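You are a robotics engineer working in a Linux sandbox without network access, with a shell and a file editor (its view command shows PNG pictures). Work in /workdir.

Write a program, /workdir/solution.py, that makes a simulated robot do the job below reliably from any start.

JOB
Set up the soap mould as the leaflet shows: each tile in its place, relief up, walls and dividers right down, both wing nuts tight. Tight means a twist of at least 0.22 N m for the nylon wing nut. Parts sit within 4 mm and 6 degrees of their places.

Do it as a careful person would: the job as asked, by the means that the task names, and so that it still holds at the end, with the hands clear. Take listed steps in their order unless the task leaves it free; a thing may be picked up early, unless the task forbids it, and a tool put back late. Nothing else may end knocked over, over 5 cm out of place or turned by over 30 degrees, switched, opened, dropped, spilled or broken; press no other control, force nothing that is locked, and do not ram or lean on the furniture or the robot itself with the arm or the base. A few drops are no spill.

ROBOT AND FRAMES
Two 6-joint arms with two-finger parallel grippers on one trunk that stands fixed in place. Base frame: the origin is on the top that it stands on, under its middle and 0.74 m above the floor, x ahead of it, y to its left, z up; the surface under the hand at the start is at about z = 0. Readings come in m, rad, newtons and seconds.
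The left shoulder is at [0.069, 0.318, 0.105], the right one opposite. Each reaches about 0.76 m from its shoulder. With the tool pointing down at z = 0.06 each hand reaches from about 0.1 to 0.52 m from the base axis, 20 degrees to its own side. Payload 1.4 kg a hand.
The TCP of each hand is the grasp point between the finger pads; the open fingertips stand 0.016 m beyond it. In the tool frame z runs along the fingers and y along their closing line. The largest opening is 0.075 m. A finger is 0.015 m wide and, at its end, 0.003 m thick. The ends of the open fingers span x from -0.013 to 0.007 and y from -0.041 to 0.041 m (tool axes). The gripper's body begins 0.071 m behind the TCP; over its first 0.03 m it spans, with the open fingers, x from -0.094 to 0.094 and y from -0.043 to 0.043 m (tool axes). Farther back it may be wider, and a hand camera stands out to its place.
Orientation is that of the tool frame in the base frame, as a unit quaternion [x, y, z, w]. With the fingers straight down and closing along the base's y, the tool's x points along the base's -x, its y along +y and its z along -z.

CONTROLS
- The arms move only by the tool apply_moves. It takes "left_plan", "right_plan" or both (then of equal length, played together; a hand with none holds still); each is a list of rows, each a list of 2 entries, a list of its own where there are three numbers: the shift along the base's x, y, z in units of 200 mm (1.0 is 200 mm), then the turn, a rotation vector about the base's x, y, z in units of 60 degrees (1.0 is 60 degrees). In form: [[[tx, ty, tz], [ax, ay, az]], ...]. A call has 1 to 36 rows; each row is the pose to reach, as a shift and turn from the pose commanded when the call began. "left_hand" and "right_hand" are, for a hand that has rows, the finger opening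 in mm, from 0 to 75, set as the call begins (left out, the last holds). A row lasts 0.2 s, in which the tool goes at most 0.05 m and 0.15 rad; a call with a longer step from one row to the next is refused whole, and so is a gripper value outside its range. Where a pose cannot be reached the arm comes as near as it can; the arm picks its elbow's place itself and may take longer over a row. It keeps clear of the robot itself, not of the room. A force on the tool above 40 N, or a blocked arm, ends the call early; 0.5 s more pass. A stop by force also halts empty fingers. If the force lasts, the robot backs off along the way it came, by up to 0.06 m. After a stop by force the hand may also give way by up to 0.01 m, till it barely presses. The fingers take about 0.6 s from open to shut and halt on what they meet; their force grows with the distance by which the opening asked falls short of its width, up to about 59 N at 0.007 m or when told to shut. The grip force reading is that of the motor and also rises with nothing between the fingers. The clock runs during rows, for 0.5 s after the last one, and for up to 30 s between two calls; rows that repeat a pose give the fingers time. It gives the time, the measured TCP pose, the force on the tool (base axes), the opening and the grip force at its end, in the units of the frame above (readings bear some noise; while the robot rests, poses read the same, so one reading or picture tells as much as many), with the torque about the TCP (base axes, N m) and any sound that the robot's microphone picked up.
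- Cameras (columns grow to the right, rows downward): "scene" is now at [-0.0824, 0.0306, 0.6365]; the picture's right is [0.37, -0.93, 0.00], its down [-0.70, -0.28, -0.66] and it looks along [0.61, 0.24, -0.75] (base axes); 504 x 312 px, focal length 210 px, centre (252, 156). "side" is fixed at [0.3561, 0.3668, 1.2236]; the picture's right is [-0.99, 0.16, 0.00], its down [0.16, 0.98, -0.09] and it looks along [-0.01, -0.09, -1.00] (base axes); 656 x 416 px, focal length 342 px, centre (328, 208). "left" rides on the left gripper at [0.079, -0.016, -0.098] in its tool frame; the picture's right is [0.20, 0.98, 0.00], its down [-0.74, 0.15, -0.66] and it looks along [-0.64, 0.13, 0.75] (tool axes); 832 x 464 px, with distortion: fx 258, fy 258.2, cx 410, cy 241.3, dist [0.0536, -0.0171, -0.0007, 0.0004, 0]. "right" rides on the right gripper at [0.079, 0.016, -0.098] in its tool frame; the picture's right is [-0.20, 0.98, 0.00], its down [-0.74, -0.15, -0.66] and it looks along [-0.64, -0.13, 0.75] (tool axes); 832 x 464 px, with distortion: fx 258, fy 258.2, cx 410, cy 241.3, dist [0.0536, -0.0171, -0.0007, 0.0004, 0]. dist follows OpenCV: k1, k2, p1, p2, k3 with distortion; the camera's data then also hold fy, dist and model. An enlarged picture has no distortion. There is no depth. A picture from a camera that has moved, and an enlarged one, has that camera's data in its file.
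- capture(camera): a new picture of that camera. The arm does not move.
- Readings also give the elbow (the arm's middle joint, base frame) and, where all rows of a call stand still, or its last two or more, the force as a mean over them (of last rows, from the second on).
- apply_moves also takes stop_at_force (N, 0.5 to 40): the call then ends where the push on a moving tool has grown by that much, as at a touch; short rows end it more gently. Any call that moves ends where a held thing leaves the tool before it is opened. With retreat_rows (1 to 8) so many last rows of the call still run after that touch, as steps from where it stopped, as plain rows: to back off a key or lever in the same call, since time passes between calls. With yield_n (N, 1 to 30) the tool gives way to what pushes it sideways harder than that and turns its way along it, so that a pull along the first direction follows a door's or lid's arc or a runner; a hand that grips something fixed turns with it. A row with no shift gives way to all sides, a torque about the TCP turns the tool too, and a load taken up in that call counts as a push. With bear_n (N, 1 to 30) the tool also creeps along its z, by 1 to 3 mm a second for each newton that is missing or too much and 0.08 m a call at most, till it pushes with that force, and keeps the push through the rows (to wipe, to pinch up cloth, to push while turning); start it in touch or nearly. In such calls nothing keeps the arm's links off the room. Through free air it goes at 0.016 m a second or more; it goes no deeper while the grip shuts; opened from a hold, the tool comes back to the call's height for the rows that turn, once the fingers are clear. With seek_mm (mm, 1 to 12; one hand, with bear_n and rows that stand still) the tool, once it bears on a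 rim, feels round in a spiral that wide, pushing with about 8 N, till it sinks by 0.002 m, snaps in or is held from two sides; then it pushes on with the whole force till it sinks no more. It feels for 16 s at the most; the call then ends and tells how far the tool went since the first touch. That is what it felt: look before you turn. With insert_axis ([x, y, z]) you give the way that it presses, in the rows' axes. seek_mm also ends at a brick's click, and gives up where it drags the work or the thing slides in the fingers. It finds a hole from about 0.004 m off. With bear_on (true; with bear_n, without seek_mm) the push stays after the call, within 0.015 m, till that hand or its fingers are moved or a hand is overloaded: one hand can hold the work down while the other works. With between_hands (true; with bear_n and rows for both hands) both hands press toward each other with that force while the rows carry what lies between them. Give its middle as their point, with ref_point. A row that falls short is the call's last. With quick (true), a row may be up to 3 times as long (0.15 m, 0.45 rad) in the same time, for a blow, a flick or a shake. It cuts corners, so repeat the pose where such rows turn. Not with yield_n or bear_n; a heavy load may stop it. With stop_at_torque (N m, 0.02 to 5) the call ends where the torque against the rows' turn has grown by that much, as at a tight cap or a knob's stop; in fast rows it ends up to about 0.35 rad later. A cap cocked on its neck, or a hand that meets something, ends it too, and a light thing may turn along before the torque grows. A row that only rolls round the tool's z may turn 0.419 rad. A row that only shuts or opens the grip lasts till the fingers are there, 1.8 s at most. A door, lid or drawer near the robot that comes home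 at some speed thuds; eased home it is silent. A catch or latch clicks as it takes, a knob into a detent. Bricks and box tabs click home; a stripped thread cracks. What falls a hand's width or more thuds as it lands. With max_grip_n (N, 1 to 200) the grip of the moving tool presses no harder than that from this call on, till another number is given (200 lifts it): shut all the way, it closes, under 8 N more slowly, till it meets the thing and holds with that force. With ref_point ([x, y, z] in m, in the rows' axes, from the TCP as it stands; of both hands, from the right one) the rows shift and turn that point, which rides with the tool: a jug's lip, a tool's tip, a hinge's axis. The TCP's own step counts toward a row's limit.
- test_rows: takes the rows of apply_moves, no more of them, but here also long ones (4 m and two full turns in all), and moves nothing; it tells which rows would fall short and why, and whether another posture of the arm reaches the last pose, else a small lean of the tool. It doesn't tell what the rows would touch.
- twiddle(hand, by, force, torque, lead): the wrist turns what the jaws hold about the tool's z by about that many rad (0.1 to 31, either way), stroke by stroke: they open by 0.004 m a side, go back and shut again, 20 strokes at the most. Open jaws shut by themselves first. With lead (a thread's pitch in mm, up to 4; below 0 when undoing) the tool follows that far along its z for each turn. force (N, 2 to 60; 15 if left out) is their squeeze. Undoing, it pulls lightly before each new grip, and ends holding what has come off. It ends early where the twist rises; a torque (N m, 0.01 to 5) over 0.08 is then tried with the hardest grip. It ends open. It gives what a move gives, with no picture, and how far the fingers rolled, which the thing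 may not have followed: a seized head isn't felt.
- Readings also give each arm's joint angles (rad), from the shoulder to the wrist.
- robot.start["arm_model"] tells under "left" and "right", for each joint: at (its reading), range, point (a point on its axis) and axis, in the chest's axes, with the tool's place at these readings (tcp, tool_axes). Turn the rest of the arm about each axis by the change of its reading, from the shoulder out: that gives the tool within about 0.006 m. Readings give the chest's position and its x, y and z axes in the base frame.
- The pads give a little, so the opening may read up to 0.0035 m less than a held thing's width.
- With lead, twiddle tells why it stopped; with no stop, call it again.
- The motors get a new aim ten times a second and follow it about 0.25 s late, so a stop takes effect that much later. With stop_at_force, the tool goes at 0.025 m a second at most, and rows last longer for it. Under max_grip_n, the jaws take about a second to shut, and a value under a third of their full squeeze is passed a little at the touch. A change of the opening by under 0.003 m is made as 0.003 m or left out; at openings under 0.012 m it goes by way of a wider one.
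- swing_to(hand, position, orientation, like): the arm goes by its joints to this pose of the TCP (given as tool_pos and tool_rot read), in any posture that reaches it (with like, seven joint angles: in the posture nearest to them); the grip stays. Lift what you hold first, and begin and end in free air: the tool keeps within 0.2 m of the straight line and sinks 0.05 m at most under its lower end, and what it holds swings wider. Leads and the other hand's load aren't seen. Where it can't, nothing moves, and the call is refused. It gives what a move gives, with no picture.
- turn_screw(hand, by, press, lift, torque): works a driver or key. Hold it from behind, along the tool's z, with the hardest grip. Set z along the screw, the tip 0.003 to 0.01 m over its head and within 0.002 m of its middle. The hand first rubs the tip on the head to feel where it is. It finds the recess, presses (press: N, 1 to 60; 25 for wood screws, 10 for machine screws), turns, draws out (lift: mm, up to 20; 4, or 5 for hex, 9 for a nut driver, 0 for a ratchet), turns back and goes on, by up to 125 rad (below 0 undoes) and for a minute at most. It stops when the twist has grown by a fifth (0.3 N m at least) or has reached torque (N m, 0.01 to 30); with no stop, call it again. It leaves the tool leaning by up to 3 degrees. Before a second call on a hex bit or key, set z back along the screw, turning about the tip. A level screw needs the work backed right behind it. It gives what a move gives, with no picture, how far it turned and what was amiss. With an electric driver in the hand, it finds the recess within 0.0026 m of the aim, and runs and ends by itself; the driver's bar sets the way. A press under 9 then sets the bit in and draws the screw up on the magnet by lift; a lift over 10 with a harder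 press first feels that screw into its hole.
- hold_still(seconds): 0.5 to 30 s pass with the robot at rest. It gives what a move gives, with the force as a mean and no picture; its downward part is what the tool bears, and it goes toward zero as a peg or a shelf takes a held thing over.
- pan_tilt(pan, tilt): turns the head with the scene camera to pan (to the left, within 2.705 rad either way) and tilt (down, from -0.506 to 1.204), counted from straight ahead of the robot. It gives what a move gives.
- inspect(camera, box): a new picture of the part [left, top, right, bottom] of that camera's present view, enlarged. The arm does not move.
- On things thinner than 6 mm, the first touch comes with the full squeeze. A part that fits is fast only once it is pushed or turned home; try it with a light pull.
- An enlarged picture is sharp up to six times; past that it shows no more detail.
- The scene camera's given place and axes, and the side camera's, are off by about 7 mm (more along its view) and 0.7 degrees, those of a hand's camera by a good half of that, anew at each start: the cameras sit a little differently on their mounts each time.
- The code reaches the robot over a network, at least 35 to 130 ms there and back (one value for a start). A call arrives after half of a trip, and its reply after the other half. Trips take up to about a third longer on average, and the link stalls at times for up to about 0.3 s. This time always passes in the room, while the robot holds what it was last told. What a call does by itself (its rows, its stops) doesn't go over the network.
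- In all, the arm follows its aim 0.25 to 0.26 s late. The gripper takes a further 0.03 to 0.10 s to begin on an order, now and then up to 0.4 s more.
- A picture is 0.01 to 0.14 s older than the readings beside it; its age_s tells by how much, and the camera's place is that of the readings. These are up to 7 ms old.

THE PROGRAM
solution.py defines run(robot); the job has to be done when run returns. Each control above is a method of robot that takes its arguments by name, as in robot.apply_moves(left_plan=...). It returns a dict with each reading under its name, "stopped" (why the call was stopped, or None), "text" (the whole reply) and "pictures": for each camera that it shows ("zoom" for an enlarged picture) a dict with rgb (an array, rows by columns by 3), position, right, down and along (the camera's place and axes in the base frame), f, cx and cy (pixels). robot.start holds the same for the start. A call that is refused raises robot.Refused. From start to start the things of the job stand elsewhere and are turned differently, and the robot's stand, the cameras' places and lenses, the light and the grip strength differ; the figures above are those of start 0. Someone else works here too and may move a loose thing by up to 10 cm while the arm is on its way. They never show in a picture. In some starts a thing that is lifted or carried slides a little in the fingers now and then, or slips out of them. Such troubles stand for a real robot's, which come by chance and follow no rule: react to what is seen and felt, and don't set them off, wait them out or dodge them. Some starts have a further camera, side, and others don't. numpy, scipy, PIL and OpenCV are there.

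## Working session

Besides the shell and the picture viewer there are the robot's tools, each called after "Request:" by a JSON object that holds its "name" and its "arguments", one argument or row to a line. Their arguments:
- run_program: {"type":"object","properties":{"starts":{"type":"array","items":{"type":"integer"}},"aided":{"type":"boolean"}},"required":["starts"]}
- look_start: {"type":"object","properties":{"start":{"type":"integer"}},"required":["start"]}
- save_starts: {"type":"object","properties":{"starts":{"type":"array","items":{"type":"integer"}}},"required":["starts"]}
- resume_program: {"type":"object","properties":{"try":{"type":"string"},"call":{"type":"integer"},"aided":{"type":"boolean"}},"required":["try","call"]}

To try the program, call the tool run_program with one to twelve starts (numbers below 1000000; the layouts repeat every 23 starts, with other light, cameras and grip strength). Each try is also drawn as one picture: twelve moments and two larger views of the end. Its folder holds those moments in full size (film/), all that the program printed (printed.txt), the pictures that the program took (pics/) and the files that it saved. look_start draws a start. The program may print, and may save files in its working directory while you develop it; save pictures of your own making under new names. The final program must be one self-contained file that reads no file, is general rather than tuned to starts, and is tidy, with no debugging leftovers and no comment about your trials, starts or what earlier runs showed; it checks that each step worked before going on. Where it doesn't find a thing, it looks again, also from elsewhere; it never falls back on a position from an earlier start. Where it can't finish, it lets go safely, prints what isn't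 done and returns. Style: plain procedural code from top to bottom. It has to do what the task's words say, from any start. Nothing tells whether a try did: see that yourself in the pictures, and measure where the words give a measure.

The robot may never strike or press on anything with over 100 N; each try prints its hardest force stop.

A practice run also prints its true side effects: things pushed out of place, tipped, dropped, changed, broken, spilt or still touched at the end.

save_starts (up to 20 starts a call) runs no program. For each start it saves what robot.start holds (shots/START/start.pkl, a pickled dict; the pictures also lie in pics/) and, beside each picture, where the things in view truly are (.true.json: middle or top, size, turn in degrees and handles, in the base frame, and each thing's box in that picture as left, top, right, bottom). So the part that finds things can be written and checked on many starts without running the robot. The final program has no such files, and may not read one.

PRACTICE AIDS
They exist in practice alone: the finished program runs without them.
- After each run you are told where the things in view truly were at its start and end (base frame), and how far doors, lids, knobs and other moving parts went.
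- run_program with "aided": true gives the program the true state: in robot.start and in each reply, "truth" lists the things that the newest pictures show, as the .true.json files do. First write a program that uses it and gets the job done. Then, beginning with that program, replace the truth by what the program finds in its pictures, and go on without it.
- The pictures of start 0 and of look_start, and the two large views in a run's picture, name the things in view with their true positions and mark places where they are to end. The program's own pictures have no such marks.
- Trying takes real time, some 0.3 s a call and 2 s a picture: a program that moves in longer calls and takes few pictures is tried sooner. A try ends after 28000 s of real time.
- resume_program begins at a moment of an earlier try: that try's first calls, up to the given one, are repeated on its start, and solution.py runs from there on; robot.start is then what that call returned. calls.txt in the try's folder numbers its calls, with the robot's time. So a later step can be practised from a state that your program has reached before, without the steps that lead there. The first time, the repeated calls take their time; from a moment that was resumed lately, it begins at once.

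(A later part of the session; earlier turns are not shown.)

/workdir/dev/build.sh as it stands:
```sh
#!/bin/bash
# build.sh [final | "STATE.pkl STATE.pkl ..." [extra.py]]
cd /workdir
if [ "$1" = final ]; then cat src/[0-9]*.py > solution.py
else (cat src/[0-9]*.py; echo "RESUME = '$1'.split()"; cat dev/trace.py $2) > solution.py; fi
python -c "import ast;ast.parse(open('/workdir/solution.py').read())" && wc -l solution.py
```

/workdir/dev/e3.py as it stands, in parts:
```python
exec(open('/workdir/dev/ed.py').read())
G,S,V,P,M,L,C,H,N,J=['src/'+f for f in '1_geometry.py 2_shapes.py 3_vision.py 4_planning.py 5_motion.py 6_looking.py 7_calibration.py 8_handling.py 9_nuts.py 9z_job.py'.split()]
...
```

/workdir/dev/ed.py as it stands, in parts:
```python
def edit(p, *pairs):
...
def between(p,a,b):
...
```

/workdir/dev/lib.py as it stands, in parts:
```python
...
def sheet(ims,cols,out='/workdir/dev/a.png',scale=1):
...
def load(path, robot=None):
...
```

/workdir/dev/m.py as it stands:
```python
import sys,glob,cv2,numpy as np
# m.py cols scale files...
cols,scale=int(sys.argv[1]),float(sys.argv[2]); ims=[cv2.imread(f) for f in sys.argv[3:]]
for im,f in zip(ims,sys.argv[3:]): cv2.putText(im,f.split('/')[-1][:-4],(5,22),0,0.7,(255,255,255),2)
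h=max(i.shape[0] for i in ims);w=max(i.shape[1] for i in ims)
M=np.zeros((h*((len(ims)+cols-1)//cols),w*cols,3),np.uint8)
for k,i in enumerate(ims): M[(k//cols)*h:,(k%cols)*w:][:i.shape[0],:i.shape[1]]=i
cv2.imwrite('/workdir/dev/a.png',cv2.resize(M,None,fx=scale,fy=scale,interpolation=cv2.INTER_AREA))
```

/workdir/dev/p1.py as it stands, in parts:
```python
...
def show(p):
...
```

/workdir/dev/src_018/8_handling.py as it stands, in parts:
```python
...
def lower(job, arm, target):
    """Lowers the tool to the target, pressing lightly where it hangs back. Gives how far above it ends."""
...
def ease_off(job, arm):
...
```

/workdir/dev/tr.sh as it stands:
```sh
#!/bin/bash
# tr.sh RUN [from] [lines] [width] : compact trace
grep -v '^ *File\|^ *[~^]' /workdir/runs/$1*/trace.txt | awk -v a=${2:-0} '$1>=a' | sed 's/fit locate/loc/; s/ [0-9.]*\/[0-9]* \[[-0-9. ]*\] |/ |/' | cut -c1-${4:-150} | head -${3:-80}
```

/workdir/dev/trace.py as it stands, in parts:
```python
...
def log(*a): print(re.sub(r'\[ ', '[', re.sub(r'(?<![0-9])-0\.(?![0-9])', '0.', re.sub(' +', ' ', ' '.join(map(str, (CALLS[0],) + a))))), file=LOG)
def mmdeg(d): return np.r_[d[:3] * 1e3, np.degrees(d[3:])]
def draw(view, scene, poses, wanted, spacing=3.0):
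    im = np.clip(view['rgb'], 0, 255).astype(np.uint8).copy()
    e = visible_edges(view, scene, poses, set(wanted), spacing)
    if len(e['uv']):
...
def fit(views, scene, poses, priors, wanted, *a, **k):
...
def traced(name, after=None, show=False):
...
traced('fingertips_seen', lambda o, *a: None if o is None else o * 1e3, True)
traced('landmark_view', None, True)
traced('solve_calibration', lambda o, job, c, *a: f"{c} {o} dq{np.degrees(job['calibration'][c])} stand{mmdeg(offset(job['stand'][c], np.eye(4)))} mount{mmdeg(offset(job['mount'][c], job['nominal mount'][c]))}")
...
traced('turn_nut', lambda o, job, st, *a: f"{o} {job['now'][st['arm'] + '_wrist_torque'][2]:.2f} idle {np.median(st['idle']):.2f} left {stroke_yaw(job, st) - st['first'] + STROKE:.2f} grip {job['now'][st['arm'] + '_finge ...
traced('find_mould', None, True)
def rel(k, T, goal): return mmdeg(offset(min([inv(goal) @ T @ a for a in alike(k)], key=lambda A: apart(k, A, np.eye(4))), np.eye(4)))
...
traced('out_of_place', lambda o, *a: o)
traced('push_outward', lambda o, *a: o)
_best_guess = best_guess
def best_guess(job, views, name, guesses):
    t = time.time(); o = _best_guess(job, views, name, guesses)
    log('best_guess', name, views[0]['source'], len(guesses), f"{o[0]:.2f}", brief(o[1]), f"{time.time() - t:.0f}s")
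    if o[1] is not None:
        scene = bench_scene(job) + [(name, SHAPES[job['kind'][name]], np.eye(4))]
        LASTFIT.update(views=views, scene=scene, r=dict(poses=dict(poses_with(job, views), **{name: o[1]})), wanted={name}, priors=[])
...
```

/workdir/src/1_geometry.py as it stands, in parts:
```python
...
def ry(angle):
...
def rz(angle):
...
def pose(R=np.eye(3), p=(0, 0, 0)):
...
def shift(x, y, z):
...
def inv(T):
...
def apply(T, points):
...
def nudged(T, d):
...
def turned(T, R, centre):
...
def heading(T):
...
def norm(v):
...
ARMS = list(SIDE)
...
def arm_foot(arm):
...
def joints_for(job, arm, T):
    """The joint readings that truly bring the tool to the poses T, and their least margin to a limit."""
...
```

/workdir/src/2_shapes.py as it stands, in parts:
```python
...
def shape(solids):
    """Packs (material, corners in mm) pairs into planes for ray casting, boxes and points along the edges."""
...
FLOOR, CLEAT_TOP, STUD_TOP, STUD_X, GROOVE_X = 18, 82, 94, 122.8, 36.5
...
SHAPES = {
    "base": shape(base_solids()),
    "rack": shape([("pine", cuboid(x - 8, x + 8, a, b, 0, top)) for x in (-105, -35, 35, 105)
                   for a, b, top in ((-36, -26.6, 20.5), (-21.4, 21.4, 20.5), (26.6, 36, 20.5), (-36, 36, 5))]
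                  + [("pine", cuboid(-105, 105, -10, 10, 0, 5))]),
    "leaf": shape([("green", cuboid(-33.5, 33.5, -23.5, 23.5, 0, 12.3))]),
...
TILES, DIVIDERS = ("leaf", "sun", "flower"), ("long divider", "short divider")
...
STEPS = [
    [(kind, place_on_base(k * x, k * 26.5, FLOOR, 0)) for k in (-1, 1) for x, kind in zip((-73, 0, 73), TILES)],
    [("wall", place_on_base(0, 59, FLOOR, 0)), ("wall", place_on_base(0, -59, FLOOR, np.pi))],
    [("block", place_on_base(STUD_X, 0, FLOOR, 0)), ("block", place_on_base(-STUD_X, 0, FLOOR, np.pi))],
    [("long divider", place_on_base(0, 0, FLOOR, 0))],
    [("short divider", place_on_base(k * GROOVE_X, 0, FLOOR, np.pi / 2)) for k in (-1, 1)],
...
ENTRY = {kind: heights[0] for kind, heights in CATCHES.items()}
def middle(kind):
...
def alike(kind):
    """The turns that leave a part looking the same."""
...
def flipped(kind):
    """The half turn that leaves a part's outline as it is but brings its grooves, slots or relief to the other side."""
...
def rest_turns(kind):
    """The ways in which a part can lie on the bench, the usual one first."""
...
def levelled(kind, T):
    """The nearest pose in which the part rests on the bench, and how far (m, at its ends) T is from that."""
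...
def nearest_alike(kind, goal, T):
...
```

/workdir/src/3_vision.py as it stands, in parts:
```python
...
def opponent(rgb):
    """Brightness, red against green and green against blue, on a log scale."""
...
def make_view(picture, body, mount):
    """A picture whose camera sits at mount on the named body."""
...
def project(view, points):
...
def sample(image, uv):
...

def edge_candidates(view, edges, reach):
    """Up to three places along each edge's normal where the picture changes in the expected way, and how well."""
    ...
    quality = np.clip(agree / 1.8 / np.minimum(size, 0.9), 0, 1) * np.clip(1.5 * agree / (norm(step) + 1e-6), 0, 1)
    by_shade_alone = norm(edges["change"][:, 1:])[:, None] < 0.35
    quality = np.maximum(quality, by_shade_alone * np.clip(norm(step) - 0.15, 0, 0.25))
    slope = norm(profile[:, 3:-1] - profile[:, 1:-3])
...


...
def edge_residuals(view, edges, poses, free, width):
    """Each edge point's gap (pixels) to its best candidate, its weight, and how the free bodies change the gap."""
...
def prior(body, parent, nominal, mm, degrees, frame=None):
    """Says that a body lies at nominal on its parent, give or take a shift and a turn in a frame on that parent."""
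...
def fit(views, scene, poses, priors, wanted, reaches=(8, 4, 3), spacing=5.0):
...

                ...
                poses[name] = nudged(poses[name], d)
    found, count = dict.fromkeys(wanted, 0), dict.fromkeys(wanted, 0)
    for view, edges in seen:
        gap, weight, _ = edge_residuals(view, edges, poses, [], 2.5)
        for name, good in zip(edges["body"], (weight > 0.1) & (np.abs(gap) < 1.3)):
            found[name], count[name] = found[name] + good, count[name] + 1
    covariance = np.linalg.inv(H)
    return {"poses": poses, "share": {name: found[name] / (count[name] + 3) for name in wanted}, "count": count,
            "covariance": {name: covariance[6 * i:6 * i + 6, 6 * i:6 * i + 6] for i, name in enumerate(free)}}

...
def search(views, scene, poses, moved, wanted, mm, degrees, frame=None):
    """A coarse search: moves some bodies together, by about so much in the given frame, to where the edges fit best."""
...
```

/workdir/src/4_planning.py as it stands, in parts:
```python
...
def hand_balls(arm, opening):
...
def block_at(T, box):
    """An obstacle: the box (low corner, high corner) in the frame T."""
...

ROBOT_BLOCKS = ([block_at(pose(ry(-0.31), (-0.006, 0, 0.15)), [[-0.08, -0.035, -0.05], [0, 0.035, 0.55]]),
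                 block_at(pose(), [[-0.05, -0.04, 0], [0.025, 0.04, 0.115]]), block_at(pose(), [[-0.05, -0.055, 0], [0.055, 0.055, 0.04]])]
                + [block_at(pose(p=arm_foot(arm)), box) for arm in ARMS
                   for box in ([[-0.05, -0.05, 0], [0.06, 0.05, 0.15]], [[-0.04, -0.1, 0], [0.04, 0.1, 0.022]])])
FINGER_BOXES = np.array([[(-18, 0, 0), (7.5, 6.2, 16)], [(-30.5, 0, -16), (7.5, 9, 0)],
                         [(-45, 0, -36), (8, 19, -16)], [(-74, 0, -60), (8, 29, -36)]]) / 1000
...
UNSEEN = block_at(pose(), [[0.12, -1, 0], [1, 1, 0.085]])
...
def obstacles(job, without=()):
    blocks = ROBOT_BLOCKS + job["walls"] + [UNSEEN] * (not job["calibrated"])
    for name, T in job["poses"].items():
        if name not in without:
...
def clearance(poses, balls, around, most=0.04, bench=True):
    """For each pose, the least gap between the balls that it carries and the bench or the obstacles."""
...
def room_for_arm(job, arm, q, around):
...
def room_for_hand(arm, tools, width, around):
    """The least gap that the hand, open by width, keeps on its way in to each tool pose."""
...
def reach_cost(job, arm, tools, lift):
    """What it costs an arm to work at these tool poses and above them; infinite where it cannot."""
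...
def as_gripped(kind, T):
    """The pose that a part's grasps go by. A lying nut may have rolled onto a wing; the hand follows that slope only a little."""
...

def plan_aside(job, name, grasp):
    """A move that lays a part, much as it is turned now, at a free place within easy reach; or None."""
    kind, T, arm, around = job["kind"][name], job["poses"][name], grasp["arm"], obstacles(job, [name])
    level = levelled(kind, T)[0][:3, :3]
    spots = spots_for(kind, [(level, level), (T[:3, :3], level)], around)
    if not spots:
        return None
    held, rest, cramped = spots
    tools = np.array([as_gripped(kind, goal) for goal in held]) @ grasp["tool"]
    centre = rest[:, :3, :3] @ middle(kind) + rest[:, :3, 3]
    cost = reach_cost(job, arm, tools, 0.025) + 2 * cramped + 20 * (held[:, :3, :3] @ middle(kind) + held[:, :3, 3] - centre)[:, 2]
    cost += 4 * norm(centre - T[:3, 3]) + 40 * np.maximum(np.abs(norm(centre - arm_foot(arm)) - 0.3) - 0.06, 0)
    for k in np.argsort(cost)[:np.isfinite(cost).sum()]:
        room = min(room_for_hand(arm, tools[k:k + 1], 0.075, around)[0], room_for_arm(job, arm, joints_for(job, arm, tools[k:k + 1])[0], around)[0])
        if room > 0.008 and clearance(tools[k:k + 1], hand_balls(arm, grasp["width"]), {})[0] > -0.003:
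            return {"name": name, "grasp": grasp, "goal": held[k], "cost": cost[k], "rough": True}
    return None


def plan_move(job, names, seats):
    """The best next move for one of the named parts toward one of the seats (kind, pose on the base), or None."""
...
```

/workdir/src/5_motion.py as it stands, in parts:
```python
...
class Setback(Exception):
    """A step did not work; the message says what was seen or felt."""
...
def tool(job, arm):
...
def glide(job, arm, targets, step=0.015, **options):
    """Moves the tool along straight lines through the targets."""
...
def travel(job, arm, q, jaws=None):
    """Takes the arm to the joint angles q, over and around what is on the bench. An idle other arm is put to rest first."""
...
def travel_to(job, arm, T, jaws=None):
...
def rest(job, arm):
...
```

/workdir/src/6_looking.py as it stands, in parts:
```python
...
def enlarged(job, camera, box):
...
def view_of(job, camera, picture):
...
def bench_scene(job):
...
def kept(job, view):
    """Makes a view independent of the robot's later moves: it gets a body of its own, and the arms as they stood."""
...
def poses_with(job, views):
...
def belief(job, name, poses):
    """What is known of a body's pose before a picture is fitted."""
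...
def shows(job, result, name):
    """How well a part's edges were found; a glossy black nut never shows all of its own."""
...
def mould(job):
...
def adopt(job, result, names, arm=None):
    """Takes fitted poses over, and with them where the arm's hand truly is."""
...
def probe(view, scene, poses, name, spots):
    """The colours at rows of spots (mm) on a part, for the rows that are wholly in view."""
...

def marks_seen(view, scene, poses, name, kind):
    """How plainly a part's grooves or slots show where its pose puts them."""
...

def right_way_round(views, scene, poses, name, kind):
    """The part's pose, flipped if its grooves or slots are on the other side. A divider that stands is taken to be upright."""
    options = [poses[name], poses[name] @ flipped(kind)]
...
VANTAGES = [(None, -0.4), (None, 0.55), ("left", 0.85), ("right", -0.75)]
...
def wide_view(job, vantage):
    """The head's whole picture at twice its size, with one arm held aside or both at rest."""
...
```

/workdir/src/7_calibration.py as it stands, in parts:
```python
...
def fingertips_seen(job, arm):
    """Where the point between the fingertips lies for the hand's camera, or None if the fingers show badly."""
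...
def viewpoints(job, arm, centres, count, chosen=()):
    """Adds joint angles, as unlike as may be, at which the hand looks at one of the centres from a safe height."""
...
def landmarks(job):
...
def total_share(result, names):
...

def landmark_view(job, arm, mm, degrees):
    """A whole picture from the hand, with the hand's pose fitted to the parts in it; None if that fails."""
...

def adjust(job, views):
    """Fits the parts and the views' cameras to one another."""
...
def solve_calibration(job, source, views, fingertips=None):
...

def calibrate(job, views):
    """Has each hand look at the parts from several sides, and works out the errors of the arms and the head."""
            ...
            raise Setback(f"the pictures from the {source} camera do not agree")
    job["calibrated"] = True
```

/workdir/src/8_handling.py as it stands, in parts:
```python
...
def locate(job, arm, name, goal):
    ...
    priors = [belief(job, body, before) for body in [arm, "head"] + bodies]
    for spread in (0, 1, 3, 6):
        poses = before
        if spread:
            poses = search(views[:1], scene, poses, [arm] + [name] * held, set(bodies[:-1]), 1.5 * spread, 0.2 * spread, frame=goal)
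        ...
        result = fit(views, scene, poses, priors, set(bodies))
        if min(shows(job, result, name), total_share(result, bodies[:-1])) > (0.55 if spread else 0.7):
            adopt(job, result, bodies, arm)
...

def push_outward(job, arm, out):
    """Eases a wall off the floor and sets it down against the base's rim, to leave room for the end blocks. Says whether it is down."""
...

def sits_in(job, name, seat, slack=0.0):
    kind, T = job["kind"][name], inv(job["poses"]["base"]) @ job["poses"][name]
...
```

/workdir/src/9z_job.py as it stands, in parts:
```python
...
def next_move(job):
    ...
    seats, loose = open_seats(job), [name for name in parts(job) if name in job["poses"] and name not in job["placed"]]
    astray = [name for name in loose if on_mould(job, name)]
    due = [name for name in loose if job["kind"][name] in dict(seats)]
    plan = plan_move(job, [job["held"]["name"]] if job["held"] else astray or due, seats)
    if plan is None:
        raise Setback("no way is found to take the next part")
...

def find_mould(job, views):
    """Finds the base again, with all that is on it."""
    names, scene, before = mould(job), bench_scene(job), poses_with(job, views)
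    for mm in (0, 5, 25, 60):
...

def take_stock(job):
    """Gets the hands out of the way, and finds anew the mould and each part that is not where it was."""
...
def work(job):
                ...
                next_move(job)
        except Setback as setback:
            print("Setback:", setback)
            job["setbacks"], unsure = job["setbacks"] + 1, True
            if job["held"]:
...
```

View /workdir/runs/042_start52/fit_1020_locate.jpg

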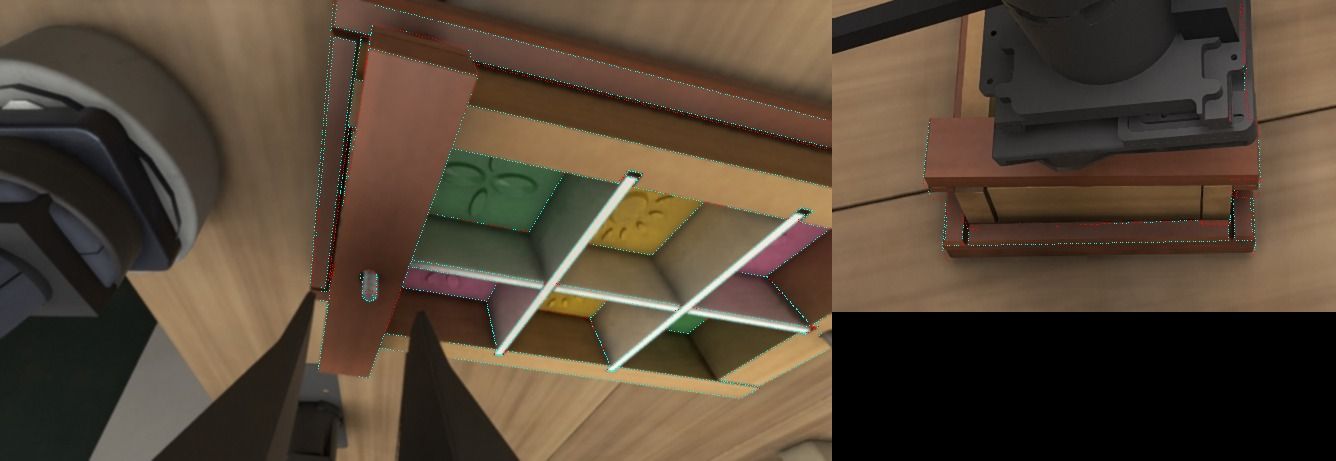

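```bash
cd /workdir; cat > /tmp/e1.py <<'E'
exec(open('/workdir/dev/ed.py').read())
edit('src/3_vision.py',
('''    found, count = dict.fromkeys(wanted, 0), dict.fromkeys(wanted, 0)
    for view, edges in seen:
        gap, weight, _ = edge_residuals(view, edges, poses, [], 2.5)
        for name, good in zip(edges["body"], (weight > 0.1) & (np.abs(gap) < 1.3)):
            found[name], count[name] = found[name] + good, count[name] + 1
    covariance = np.linalg.inv(H)
    return {"poses": poses, "share": {name: found[name] / (count[name] + 3) for name in wanted}, "count": count,
''','''    tally = {name: np.zeros(3) for name in wanted}
    for view, edges in seen:
        gap, weight, _ = edge_residuals(view, edges, poses, [], 2.5)
        worth = np.where(by_shade_alone(edges), 1, 2.5)
        for name, good, value in zip(edges["body"], (weight > 0.1) & (np.abs(gap) < 1.3), worth):
            tally[name] += good * value, value, 1
    covariance = np.linalg.inv(H)
    return {"poses": poses, "share": {name: found / (expected + 4) for name, (found, expected, _) in tally.items()},
            "count": {name: int(count) for name, (_, _, count) in tally.items()},
'''),
('''    by_shade_alone = norm(edges["change"][:, 1:])[:, None] < 0.35
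    quality = np.maximum(quality, by_shade_alone * np.clip''','''    quality = np.maximum(quality, by_shade_alone(edges)[:, None] * np.clip'''),
('''def edge_candidates(view''','''def by_shade_alone(edges):
    """Which edges part two faces of much the same hue, so that it depends on the light how they show."""
    return norm(edges["change"][:, 1:]) < 0.35


def edge_candidates(view'''))
edit('src/4_planning.py',
(between('src/4_planning.py','ROBOT_BLOCKS = (','FINGER_BOXES = '),
'''ROBOT_BOXES = ([(pose(ry(-0.31), (-0.006, 0, 0.15)), [[-0.08, -0.035, -0.05], [0, 0.035, 0.55]]),
                (pose(), [[-0.05, -0.04, 0], [0.025, 0.04, 0.115]]), (pose(), [[-0.05, -0.055, 0], [0.055, 0.055, 0.04]])]
               + [(pose(p=arm_foot(arm)), box) for arm in ARMS
                  for box in ([[-0.05, -0.05, 0], [0.06, 0.05, 0.15]], [[-0.04, -0.1, 0], [0.04, 0.1, 0.022]])])
'''),
('''    blocks = ROBOT_BLOCKS + job["walls"] + [UNSEEN] * (not job["calibrated"])
''','''    stand = pose(p=np.mean([job["stand"][arm][:3, 3] for arm in ARMS], 0))
    blocks = [block_at(stand @ T, box) for T, box in ROBOT_BOXES] + job["walls"] + [UNSEEN] * (not job["calibrated"])
'''))
edit('src/7_calibration.py',
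(between('src/7_calibration.py','def landmark_view','def adjust'),
'''def anchored(job, view, mm, degrees):
    """The view with its camera's pose fitted to the parts in it; None if that fails."""
    body, scene, poses, names = view["body"], bench_scene(job), poses_with(job, [view]), landmarks(job)
    for spread in (1, 2, 0.5, 3):
        start = search([view], scene, poses, [body], names, spread * mm, spread * degrees, view["pose"] @ shift(0, 0, 0.1))
        result = fit([view], scene, start, [prior(body, None, start[body], 10, 2)], names, (8, 5, 3), 5.0)
        if total_share(result, names) > 0.55:
            return dict(view, pose=result["poses"][body], covariance=result["covariance"][body], maps={})
    return None


'''),
(between('src/7_calibration.py','def calibrate(','    job["calibrated"] = True'),
'''def calibrate(job, head_views):
    """Has each hand look at the parts from several sides, and works out the errors of the arms and the head."""
    fingertips, views = dict.fromkeys(ARMS), []
    for arm in ARMS:
        rest(job, arm)
        fingertips[arm], count = fingertips_seen(job, arm), 0
        solve_calibration(job, arm, views, fingertips[arm])
        centres = [job["poses"][name][:3, 3] for name in sorted(landmarks(job))]
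        for q in viewpoints(job, arm, centres, 9, viewpoints(job, arm, [job["poses"]["base"][:3, 3]], 4)):
            travel(job, arm, q)
            if fingertips[arm] is None:
                fingertips[arm] = fingertips_seen(job, arm)
            whole = view_of(job, arm, enlarged(job, arm, (0, 0) + job["lens"][arm]["rgb"].shape[1::-1]))
            view = anchored(job, kept(job, whole), *((4, 0.7) if count else (12, 2.0)))
            if view:
                views, count = views + [view], count + 1
                solve_calibration(job, arm, views, fingertips[arm])
        if count < 4:
            raise Setback(f"the {arm} hand's camera does not find the parts")
    adjust(job, views)
    views += [anchored(job, view, 4, 0.4) or view for view in head_views]
    adjust(job, views)
    for source in ARMS + ["head"]:
        if np.median(solve_calibration(job, source, views, fingertips.get(source))) > 5:
            raise Setback(f"the pictures from the {source} camera do not agree")
'''))
edit('src/8_handling.py',
(between('src/8_handling.py','def push_outward','def sits_in'),
'''def push_outward(job, arm, name, seat):
    """Sets a wall that is down right against the base's rim, to leave room for the end blocks."""
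    for push in (0.007, 0.01, 0.013):
        goal, T = job["poses"]["base"] @ seat, tool(job, arm)
        wall = nearest_alike("wall", T @ job["held"]["in_hand"], goal)
        if apply(inv(goal) @ wall, [(-0.13, 0, 0), (0.13, 0, 0)])[:, 1].min() > -0.0004:
            return
        square = turned(T, rz(heading(goal @ inv(wall))), T[:3, 3])
        eased = nudged(shift(0, 0, 0.003) @ square, job["hanging"]["lag"])
        glide(job, arm, [eased, pose(p=push * goal[:3, 1]) @ eased], step=0.003)
        if lower(job, arm, pose(p=0.003 * goal[:3, 1] - [0, 0, 0.001]) @ square) > 0.0035:
            work_in(job, arm, name, inv(job["poses"]["base"]) @ nearest_alike("wall", goal, T @ job["held"]["in_hand"]))
        locate(job, arm, name, goal)


def put_in(job, plan):
    name, arm, seat = plan["name"], plan["grasp"]["arm"], plan["seat"]
    kind, on_base = job["kind"][name], inv(job["poses"]["base"]) @ plan["goal"]
    travel_to(job, arm, shift(0, 0, ENTRY[kind] + 0.018) @ plan["goal"] @ inv(job["held"]["in_hand"]))
    work_in(job, arm, name, on_base)
    if kind == "wall":
        push_outward(job, arm, name, seat)
    ease_off(job, arm)
    let_go(job)
    job["placed"][name], job["poses"][name] = seat, job["poses"]["base"] @ on_base
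    if kind != "nut":
        locate(job, arm, name, job["poses"][name])
        if not sits_in(job, name, seat):
            raise Setback(f"the {kind} is not right down in its place")
    job["doubted"].remove(name)
    job["failed"].pop(kind, None)


'''),
('''        if min(shows(job, result, name), total_share(result, bodies[:-1])) > (0.55 if spread else 0.7):''',
 '''        if min(shows(job, result, name), total_share(result, bodies[:-1])) > (0.7, 0.6, 0.55, 0.55, 0.48)[n]:'''),
('''    for spread in (0, 1, 3, 6):
        poses = before
''','''    for n, spread in enumerate((0, 1, 3, 6, 0)):
        poses = before
'''))
edit('src/9z_job.py',
('''    astray = [name for name in loose if on_mould(job, name)]
    due = [name for name in loose if job["kind"][name] in dict(seats)]
    plan = plan_move(job, [job["held"]["name"]] if job["held"] else astray or due, seats)
''','''    in_hand = [job["held"]["name"]] if job["held"] else []
    astray = [name for name in loose if on_mould(job, name) and name not in in_hand]
    due = [name for name in loose if job["kind"][name] in dict(seats)]
    plan = plan_move(job, in_hand or astray or due, [] if len(in_hand + astray) > 1 else seats)
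'''),
(between('src/9z_job.py','def find_mould','def take_stock'),
'''def camera_beliefs(views):
    return [prior(view["body"], None, view["pose"], 0.8, 0.1) for view in views]


def find_group(job, views, names):
    """Finds some things again that move as one. Says whether they were seen."""
    scene, before, best = bench_scene(job), poses_with(job, views), (0.4, None)
    for mm in (0, 5, 25, 60):
        if best[0] < 0.7:
            poses = search(views, scene, before, names, set(names), (mm, mm, 0), (0, 0, mm / 4)) if mm else before
            priors = camera_beliefs(views) + [belief(job, name, poses) for name in names]
            result = fit(views, scene, poses, priors, set(names), (6, 4, 3), 3.0)
            if total_share(result, names) > best[0] + 0.03:
                best = total_share(result, names), result
    if best[1]:
        adopt(job, best[1], names)
    return best[1] is not None


def out_of_place(job, views, names):
    """Those of the named parts that do not show where they should in the views."""
    poses = poses_with(job, views)
    priors = camera_beliefs(views) + [prior(name, None, poses[name], 0.7, 0.3) for name in job["poses"]]
    result = fit(views, bench_scene(job), poses, priors, set(job["poses"]), (4, 3), 3.0)
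    return [name for name in names if result["count"][name] > 40 and shows(job, result, name) < 0.5]


'''),
('''    find_mould(job, views)
    loose = [name for name in parts(job) if name not in job["placed"] and not (job["held"] and job["held"]["name"] == name)]
''','''    if not find_group(job, views, mould(job)):
        raise Setback("the mould is not to be seen")
    loose = [name for name in parts(job) if name not in job["placed"] and not (job["held"] and job["held"]["name"] == name)]
    if "rack" in job["poses"] and out_of_place(job, views, ["rack"]):
        find_group(job, views, ["rack"])
'''),
('''        except Setback as setback:
            print("Setback:", setback)
            job["setbacks"], unsure''','''        except (Setback, job["robot"].Refused) as setback:
            print("Setback:", setback)
            job["setbacks"], unsure'''),
('''    except Setback as setback:
        print("Setback:", setback)
    undone''','''    except (Setback, job["robot"].Refused) as setback:
        print("Setback:", setback)
    undone'''))
edit('dev/trace.py',("traced('landmark_view', None, True)","traced('anchored', None, True)"),("traced('find_mould', None, True)","traced('find_group', lambda o, j, v, n: f'{n[0]} {o}', True)"))
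E
python /tmp/e1.py && dev/build.sh; grep -n "plan_move" runs/034_start52/trace.txt | head -4; ls runs/034_start51/state* | head -3
```

```text
2563 solution.py
54:75 plan_move leaf 1 right g284 seat 0 cost 1.8 hops 1
67:94 plan_move sun 1 right g284 seat 0 cost 1.8 hops 1
80:115 plan_move flower 1 right g284 seat 3 cost 2.1 hops 1
93:134 plan_move leaf 2 right g555 seat 1 cost 2.8 hops 1
runs/034_start51/state_0074.pkl
```

```bash
cd /workdir; cat > dev/x_flip.py <<'E'

def EXPERIMENT(job):
    for name in ('leaf 1', 'sun 1', 'flower 1'):
        job['poses'][name] = job['poses'][name] @ flipped(job['kind'][name])
        plan = plan_move(job, [name], STEPS[0])
        pick(job, plan)
        hand_over(job, plan)
        plan = plan_aside(job, name, job['held'])
        put_down(job, plan)
        job['doubted'].clear()
        sight(job, plan['grasp']['arm'], name)
    for v in VANTAGES[:2]: wide_view(job, v)
E
dev/build.sh runs/034_start51/state_0074.pkl dev/x_flip.py
```

```text
2575 solution.py
```

Request:
{"name": "resume_program", "arguments": {
  "try": "034_start51",
  "call": 74
}}

```text
start 51: the program ran to its end; ended at 384 s after 77 calls; force stops 0; side effects: mould tile5 is still touched; picture: runs/043_start51/film.png
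truly, at the start (base frame, m): mould base middle [0.339, 0.239, 0.047], turned -88.0 degrees; flower tile middle [0.48, 0.088, 0.007], turned 0.0 degrees; sun tile middle [0.53, -0.058, 0.007], turned -11.0 degrees; leaf tile middle [0.3, -0.191, 0.007], turned -31.0 degrees; leaf tile middle [0.515, 0.02, 0.007], turned 0.0 degrees; sun tile middle [0.401, 0.016, 0.007], turned 19.0 degrees; flower tile middle [0.508, -0.146, 0.007], turned 16.0 degrees; long divider middle [0.425, 0.521, 0.03], turned 2.0 degrees; side wall middle [0.424, 0.437, 0.025], turned 0.0 degrees; end block middle [0.303, -0.062, 0.025], turned 142.0 degrees; short divider middle [0.354, 0.567, 0.03], turned 2.0 degrees; clamp cleat middle [0.32, 0.657, 0.012], turned -97.0 degrees; side wall middle [0.38, 0.47, 0.025], turned 0.0 degrees; end block middle [0.521, -0.281, 0.025], turned -135.0 degrees; short divider middle [0.494, 0.571, 0.03], turned 2.0 degrees; clamp cleat middle [0.495, 0.63, 0.012], turned -90.0 degrees
truly, at the end (base frame, m): 
plan["grasp"]["arm"]
                ~~~~^^^^^^^^
TypeError: 'NoneType' object is not subscriptable
```

```bash
cd /workdir; dev/tr.sh 043 0 60 170; ls runs/043_start51/fit*
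```

```text
74 resumed runs/034_start51/state_0074.pkl 0.9242640687119854
74 plan_move leaf 1 right g416 hand cost 7.1 [428 -54 113]
76 fit sight x1 right | leaf 1 0.99/207 [-0.5 0.6 0. 0. 0. -0.1]
77 line_up [0. 1.1 0.8 0. -0.1 -0.2] F[-1 -1 1] lag[0 -2 -4]
79 set_jaws right 0.0 -> 46.2 58.3 at [285.7 -174.4 18.3] F[0 0 1] lag[-1 -3 -3]
83 fit sight x1 left | leaf 1 0.98/85 [-0.2 -0.4 -0.1 0.3 -0.1 1.9]
86 line_up [0.2 0.3 0.1 0.1 -0.3 0.1] F[-2 1 0] lag[1 -3 -1]
89 set_jaws left 0.0 -> 46.2 58.9 at [447.9 -37.9 108.2] F[-2 2 1] lag[2 -1 -3]
90 set_jaws right 67.0 -> 67.3 0.1 at [406.5 -52.6 121.5] F[-2 0 0] lag[0 -1 -1]
95 line_up [0.6 -0.3 0.2 0.1 0. 0.2] F[-1 1 0] lag[-1 1 -4]
97 lower [0.1 -0.8 2.1 0. -0.1 0.1] z 21.1 F[1 -1 7] lag[-1 2 -9]
99 set_jaws left 65.0 -> 65.3 0.0 at [234. -8.6 21.8] F[0 0 0] lag[0 0 0]
101 fit sight x1 left | leaf 1 0.96/212 [0.4 0.2 0. 0. 0. 0. ]
101 plan_move sun 1 right g1002 hand cost 6.6 [224 61 120]
104 fit sight x1 right | sun 1 0.98/197 [0.1 -0.3 0. 0. 0. 0.1]
107 line_up [-0.9 0. -1. -0.2 0.5 -0.1] F[-1 0 1] lag[-2 3 -3]
110 set_jaws right 0.0 -> 66.4 59.3 at [404.1 16.6 17.7] F[0 -1 2] lag[-1 1 -7]
114 fit sight x1 left | sun 1 0.97/68 [-0.2 -0.4 -0.1 0. -0.4 -0.2]
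117 line_up [-0.7 -0.1 0.5 -0.3 -0.1 -0.1] F[1 0 0] lag[-1 0 -2]
119 set_jaws left 0.0 -> 46.0 59.0 at [227.8 81.8 126.5] F[0 1 0] lag[0 0 -1]
120 set_jaws right 87.0 -> 75.0 0.1 at [229.6 56.8 124.4] F[0 -1 1] lag[-2 -1 -3]
124 line_up [-0.9 0.2 0.8 0. 0.2 0. ] F[0 0 0] lag[0 1 -3]
125 lower [-0.5 -0.6 3.4 0.3 -0.3 -0.4] z 24.3 F[0 0 7] lag[0 2 -7]
127 set_jaws left 65.0 -> 64.9 0.1 at [172.6 78.8 24.7] F[0 0 0] lag[0 0 1]
129 fit sight x1 left | sun 1 0.99/206 [-0.4 -0.3 0. 0. 0. 0.1]
129 plan_move flower 1 right g153 hand cost 7.0 [429 -51 113]
132 fit sight x1 right | flower 1 0.99/206 [0. 0.1 0. 0. 0. 0. ]
136 line_up [0.1 0.4 -2.1 0. -0.1 0.2] F[0 0 0] lag[1 2 -2]
139 set_jaws right 0.0 -> 46.2 58.9 at [489.5 -148.6 19.2] F[0 -1 0] lag[0 1 -3]
143 fit sight x1 left | flower 1 0.91/94 [-1. 1.2 0.6 0.4 -0.4 1.4]
145 line_up [-0.8 0.2 -0.5 -0.2 0.1 -0.1] F[-1 0 0] lag[1 -2 -2]
148 set_jaws left 0.0 -> 46.0 58.6 at [447.2 -35.8 99.7] F[-1 1 0] lag[1 -2 -3]
149 set_jaws right 67.0 -> 67.3 0.1 at [408.4 -51.8 116.9] F[1 0 -2] lag[-2 0 3]
151 Traceback (most recent call last):
 EXPERIMENT(job) if 'EXPERIMENT' in globals() else (work(job), finish(job))
 put_down(job, plan)
 name, arm = plan["name"], plan["grasp"]["arm"]
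TypeError: 'NoneType' object is not subscriptable
151 end real=214
runs/043_start51/fit_0076_sight.jpg
runs/043_start51/fit_0083_sight.jpg
runs/043_start51/fit_0101_sight.jpg
runs/043_start51/fit_0104_sight.jpg
runs/043_start51/fit_0114_sight.jpg
runs/043_start51/fit_0129_sight.jpg
runs/043_start51/fit_0132_sight.jpg
runs/043_start51/fit_0143_sight.jpg
```

```bash
cd /workdir; python dev/m.py 2 0.6 runs/043_start51/pics/{076,101,104,129}_zoom.png
```

```text
[ WARN:0@0.008] global loadsave.cpp:275 findDecoder imread_('runs/043_start51/pics/076_zoom.png'): can't open/read file: check file path/integrity
[ WARN:0@0.008] global loadsave.cpp:275 findDecoder imread_('runs/043_start51/pics/101_zoom.png'): can't open/read file: check file path/integrity
[ WARN:0@0.008] global loadsave.cpp:275 findDecoder imread_('runs/043_start51/pics/104_zoom.png'): can't open/read file: check file path/integrity
Traceback (most recent call last):
  File "/workdir/dev/m.py", line 5, in <module>
    h=max(i.shape[0] for i in ims);w=max(i.shape[1] for i in ims)
  File "/workdir/dev/m.py", line 5, in <genexpr>
    h=max(i.shape[0] for i in ims);w=max(i.shape[1] for i in ims)
          ^^^^^^^
AttributeError: 'NoneType' object has no attribute 'shape'
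```

```bash
cd /workdir; ls runs/043_start51/pics/*.png | xargs -n1 basename | tr '\n' ' '; python dev/m.py 2 0.6 runs/043_start51/fit_{0076,0101,0104,0129}_sight.jpg
```

```text
094_zoom.png 097_zoom.png 105_zoom.png 125_zoom.png 129_zoom.png 140_zoom.png 157_zoom.png 161_zoom.png 173_zoom.png 
```

View /workdir/dev/a.png

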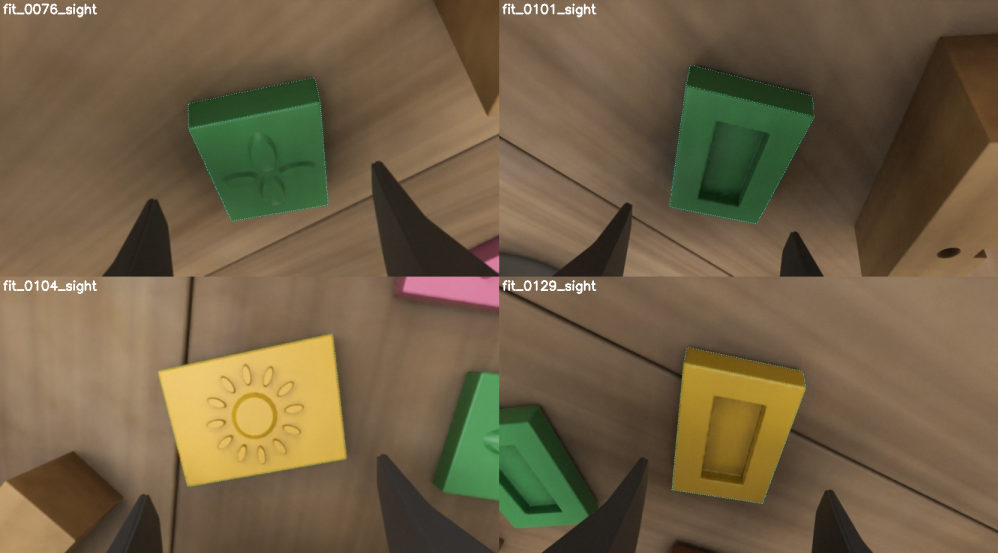

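```bash
cd /workdir; cat > dev/r1.py <<'E'
exec(open('/workdir/dev/lib.py').read())
def pic(run,n):
    f=glob.glob(f'/workdir/runs/{run}/pics/{n:03d}_zoom.json')[0]; j=json.load(open(f)); j['rgb']=np.array(Image.open(f[:-4]+'png').convert('RGB')); return j
a,b=load('runs/034_start51/state_0074.pkl'),load('runs/043_start51/state_0151.pkl')
ims=[];out=[]
for n,job,name in ((94,a,'leaf 1'),(97,a,'leaf 1'),(125,b,'leaf 1'),(129,a,'sun 1'),(157,b,'sun 1'),(161,a,'flower 1')):
    p=pic('043_start51',n); v=make_view(p,'cam',np.eye(4)); kind=job['kind'][name]
    scene=[(name,SHAPES[kind],np.eye(4))]; best=None
    for mm in (5,12,20):
        poses={'cam':v['reported'],name:job['poses'][name]}
        poses=search([v],scene,poses,[name],{name},(mm,mm,mm/2),(2,2,4))
        r=fit([v],scene,poses,[prior(name,None,poses[name],5,3)],{name})
        if best is None or r['share'][name]>best['share'][name]: best=r
    r=best; print(n,name,r['share'][name])
    if r['share'][name]<0.7: continue
    xy=np.stack(np.meshgrid(np.arange(-36,36,.2),np.arange(-26,26,.2)),-1)
    uv=project(v,apply(inv(v['reported'])@r['poses'][name],np.dstack([xy,np.full(xy.shape[:2],12.3)])/1000))
    g=opponent(sample(v['rgb'],uv))[...,0]; g=np.clip((g-np.median(g))*300+170,0,255).astype(np.uint8)
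    im=np.dstack([g]*3)
    for x in (-23,23):
        for y in(-11,11): cv2.circle(im,(int((x+36)*5),int((y+26)*5)),2,(255,0,0),-1)
    ims.append(im); out.append((v,r['poses'],name,kind))
sheet(ims,3); pickle.dump(out,open('/tmp/tiles.pkl','wb'))
E
python dev/r1.py
```

```text
94 leaf 1 0.0
97 leaf 1 0.9911894273127754
125 leaf 1 0.9540598290598291
129 sun 1 0.976482617586912
157 sun 1 0.9912280701754386
161 flower 1 0.9856512141280354
```

View /workdir/dev/a.png

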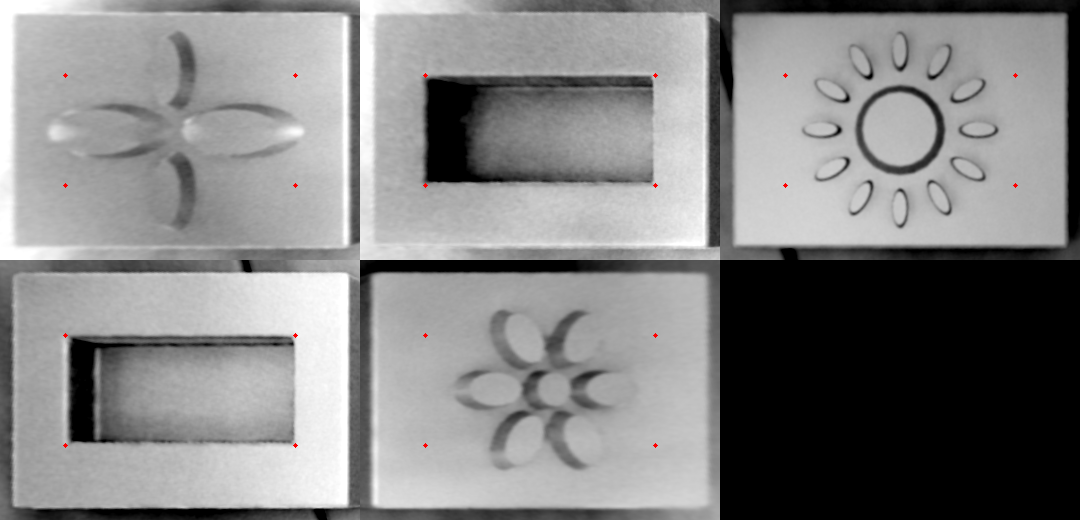

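```bash
cd /workdir; cat > /tmp/e2.py <<'E'
exec(open('/workdir/dev/ed.py').read())
edit('src/6_looking.py',
(between('src/6_looking.py','def marks_seen','def right_way_round'),
'''def flanked(spots, beside):
    """Each spot (mm) in a row with a point to either side of it."""
    return np.array(spots)[:, None] + np.array([[0], [-1], [1]]) * np.array(beside)[..., None, :]


# Spots in a part's grooves, slots or recess, which look different from what lies beside them.
GROOVE_PROBES = [(y, z) for y in (-5.5, -3.8) for z in (0, 50)] * 2 + [(-7, z) for z in (12, 20, 30, 38)]
QUADRANTS = np.array([(i, k, 0) for i in (-1, 1) for k in (-1, 1)])
MARKS = {"wall": flanked([(x, y, z) for x in (-GROOVE_X, GROOVE_X) for y, z in GROOVE_PROBES], [8, 0, 0]),
         "block": flanked([(y - 8, 0, z) for y, z in GROOVE_PROBES], [0, 8, 0]),
         "long divider": flanked([(x, y, z) for x in (-GROOVE_X, GROOVE_X) for y in (-2, 2) for z in (30, 35, 40, 45)], [8, 0, 0]),
         "short divider": flanked([(0, y, z) for y in (-2, 2) for z in (5, 10, 15, 20)], [8, 0, 0]),
         **dict.fromkeys(TILES, flanked(QUADRANTS * [20.3, 8.3, 0], QUADRANTS * [5.5, -5.5, 0]))}


def marks_seen(view, scene, poses, name, kind):
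    """How plainly a part's marks show where its pose puts them."""
    colour = probe(view, scene, poses, name, MARKS[kind])
    return (np.minimum(norm(colour[:, :1] - colour[:, 1:]).min(1), 0.4) - 0.12).sum()


'''),
('''flipped if its grooves or slots are on the other side.''','''flipped if its marks are on the other side.'''))
edit('src/4_planning.py',
(between('src/4_planning.py','def plan_aside','def plan_move'),
'''def plan_aside(job, name, grasp):
    """A move that lays a part at a free place within easy reach, if possible much as it is turned now; or None."""
    kind, T, arm, around = job["kind"][name], job["poses"][name], grasp["arm"], obstacles(job, [name])
    level = levelled(kind, T)[0][:3, :3]
    choices = [[(level, level), (T[:3, :3], level)]] + [[(R @ turn[:3, :3],) * 2 for turn in alike(kind)] for R in rest_turns(kind)]
    for held, rest, cramped in filter(None, (spots_for(kind, rests, around) for rests in choices)):
        tools = np.array([as_gripped(kind, goal) for goal in held]) @ grasp["tool"]
        centre, let_go_at = (poses[:, :3, :3] @ middle(kind) + poses[:, :3, 3] for poses in (rest, held))
        cost = reach_cost(job, arm, tools, 0.025) + 2 * cramped + 20 * (let_go_at - centre)[:, 2]
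        cost += 4 * norm(centre - T[:3, 3]) + 40 * np.maximum(np.abs(norm(centre - arm_foot(arm)) - 0.3) - 0.06, 0)
        cost[clearance(tools, hand_balls(arm, grasp["width"]), {}) < -0.003] = np.inf
        for k in np.argsort(cost)[:np.isfinite(cost).sum()]:
            q = joints_for(job, arm, tools[k:k + 1])[0]
            if min(room_for_hand(arm, tools[k:k + 1], 0.075, around)[0], room_for_arm(job, arm, q, around)[0]) > 0.008:
                return {"name": name, "grasp": grasp, "goal": held[k], "cost": cost[k], "rough": True}
    return None


'''))
edit('dev/trace.py',("traced('push_outward', lambda o, *a: o)","""traced('push_outward', lambda o, *a: o)
_rwr = right_way_round
def right_way_round(views, scene, poses, name, kind):
    o = _rwr(views, scene, poses, name, kind)
    if kind in TILES and (views[0]['source'] != 'head' or o[2, 2] < 0.5):
        log('   marks', views[0]['source'], name, round(o[2, 2]), [round(float(sum(marks_seen(v, scene, dict(poses, **{name: T}), name, kind) for v in views)), 2) for T in (o, o @ flipped(kind))])
    return o"""))
E
python /tmp/e2.py && dev/build.sh; cat > /tmp/t.py <<'E'
exec(open('/workdir/dev/lib.py').read())
for v,poses,name,kind in pickle.load(open('/tmp/tiles.pkl','rb')):
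    scene=[(name,SHAPES[kind],np.eye(4))]
    print(name,[round(marks_seen(v,scene,dict(poses,**{name:T}),name,kind),2) for T in (poses[name],poses[name]@flipped(kind))])
job=load('runs/043_start51/state_0151.pkl'); t=time.time(); p=plan_aside(job,job['held']['name'],job['held']); print(p and p['goal'],time.time()-t)
E
python /tmp/t.py; cat dev/stat.py | head -30
```

```text
2575 solution.py
leaf 1 [np.float32(0.0), np.float32(-0.27)]
leaf 1 [np.float32(0.0), np.float32(1.08)]
sun 1 [np.float32(0.0), np.float32(-0.33)]
sun 1 [np.float32(0.0), np.float32(1.11)]
flower 1 [np.float32(0.0), np.float32(-0.39)]
[[ 0.5   0.87  0.    0.14]
 [-0.87  0.5   0.   -0.04]
 [ 0.    0.    1.    0.  ]
 [ 0.    0.    0.    1.  ]] 0.7855191230773926
import sys,re,glob
# stat.py RUNGLOB : one line per run: for each move kind(arm) tries[s scrubs] final misfit
for d in sorted(glob.glob('/workdir/runs/'+sys.argv[1]+'*')):
    out=[];cur=None
    for l in open(d+'/trace.txt'):
        w=l.split()
        if len(w)<2: continue
        if w[1]=='plan_move':
            m=re.match(r'\d+ plan_move (\w+)(?: (divider))? \d (\w)\w+ g\w+ (\w+)',l)
            cur=dict(n=(m[1][:4]+m[3].upper()+dict(seat='',bench='>',rough='~',hand='=')[m[4]]) if m else 'NONE',s=0,u=0,f='',c=w[0]); out.append(cur)
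        elif cur:
            if w[1]=='scrub': cur['s']+=1
            if w[1]=='line_up': cur['u']+=1
            if w[1]=='misfit': cur['f']=re.search(r'\[(.*?)\]',l)[1].replace(' ','/')
            if w[1]=='turn_nut': cur['t']=cur.get('t',0)+1; cur['f']=f"t{cur['t']}:{w[3]}"
            if w[1]=='!!!!': cur['f']+=f" !{w[0]}:{' '.join(w[2:])[4:28]}!"
        if w[1]=='end': out.append(dict(n='end',s=0,u=0,f=' '.join(w[2:]),c=w[0]))
    print(d.split('/')[-1],' '.join(f"{c['n']}{'s'*c['s']}{'u'*(c['u']-2-c.get('t',0))}({c['f']})" for c in out))
```

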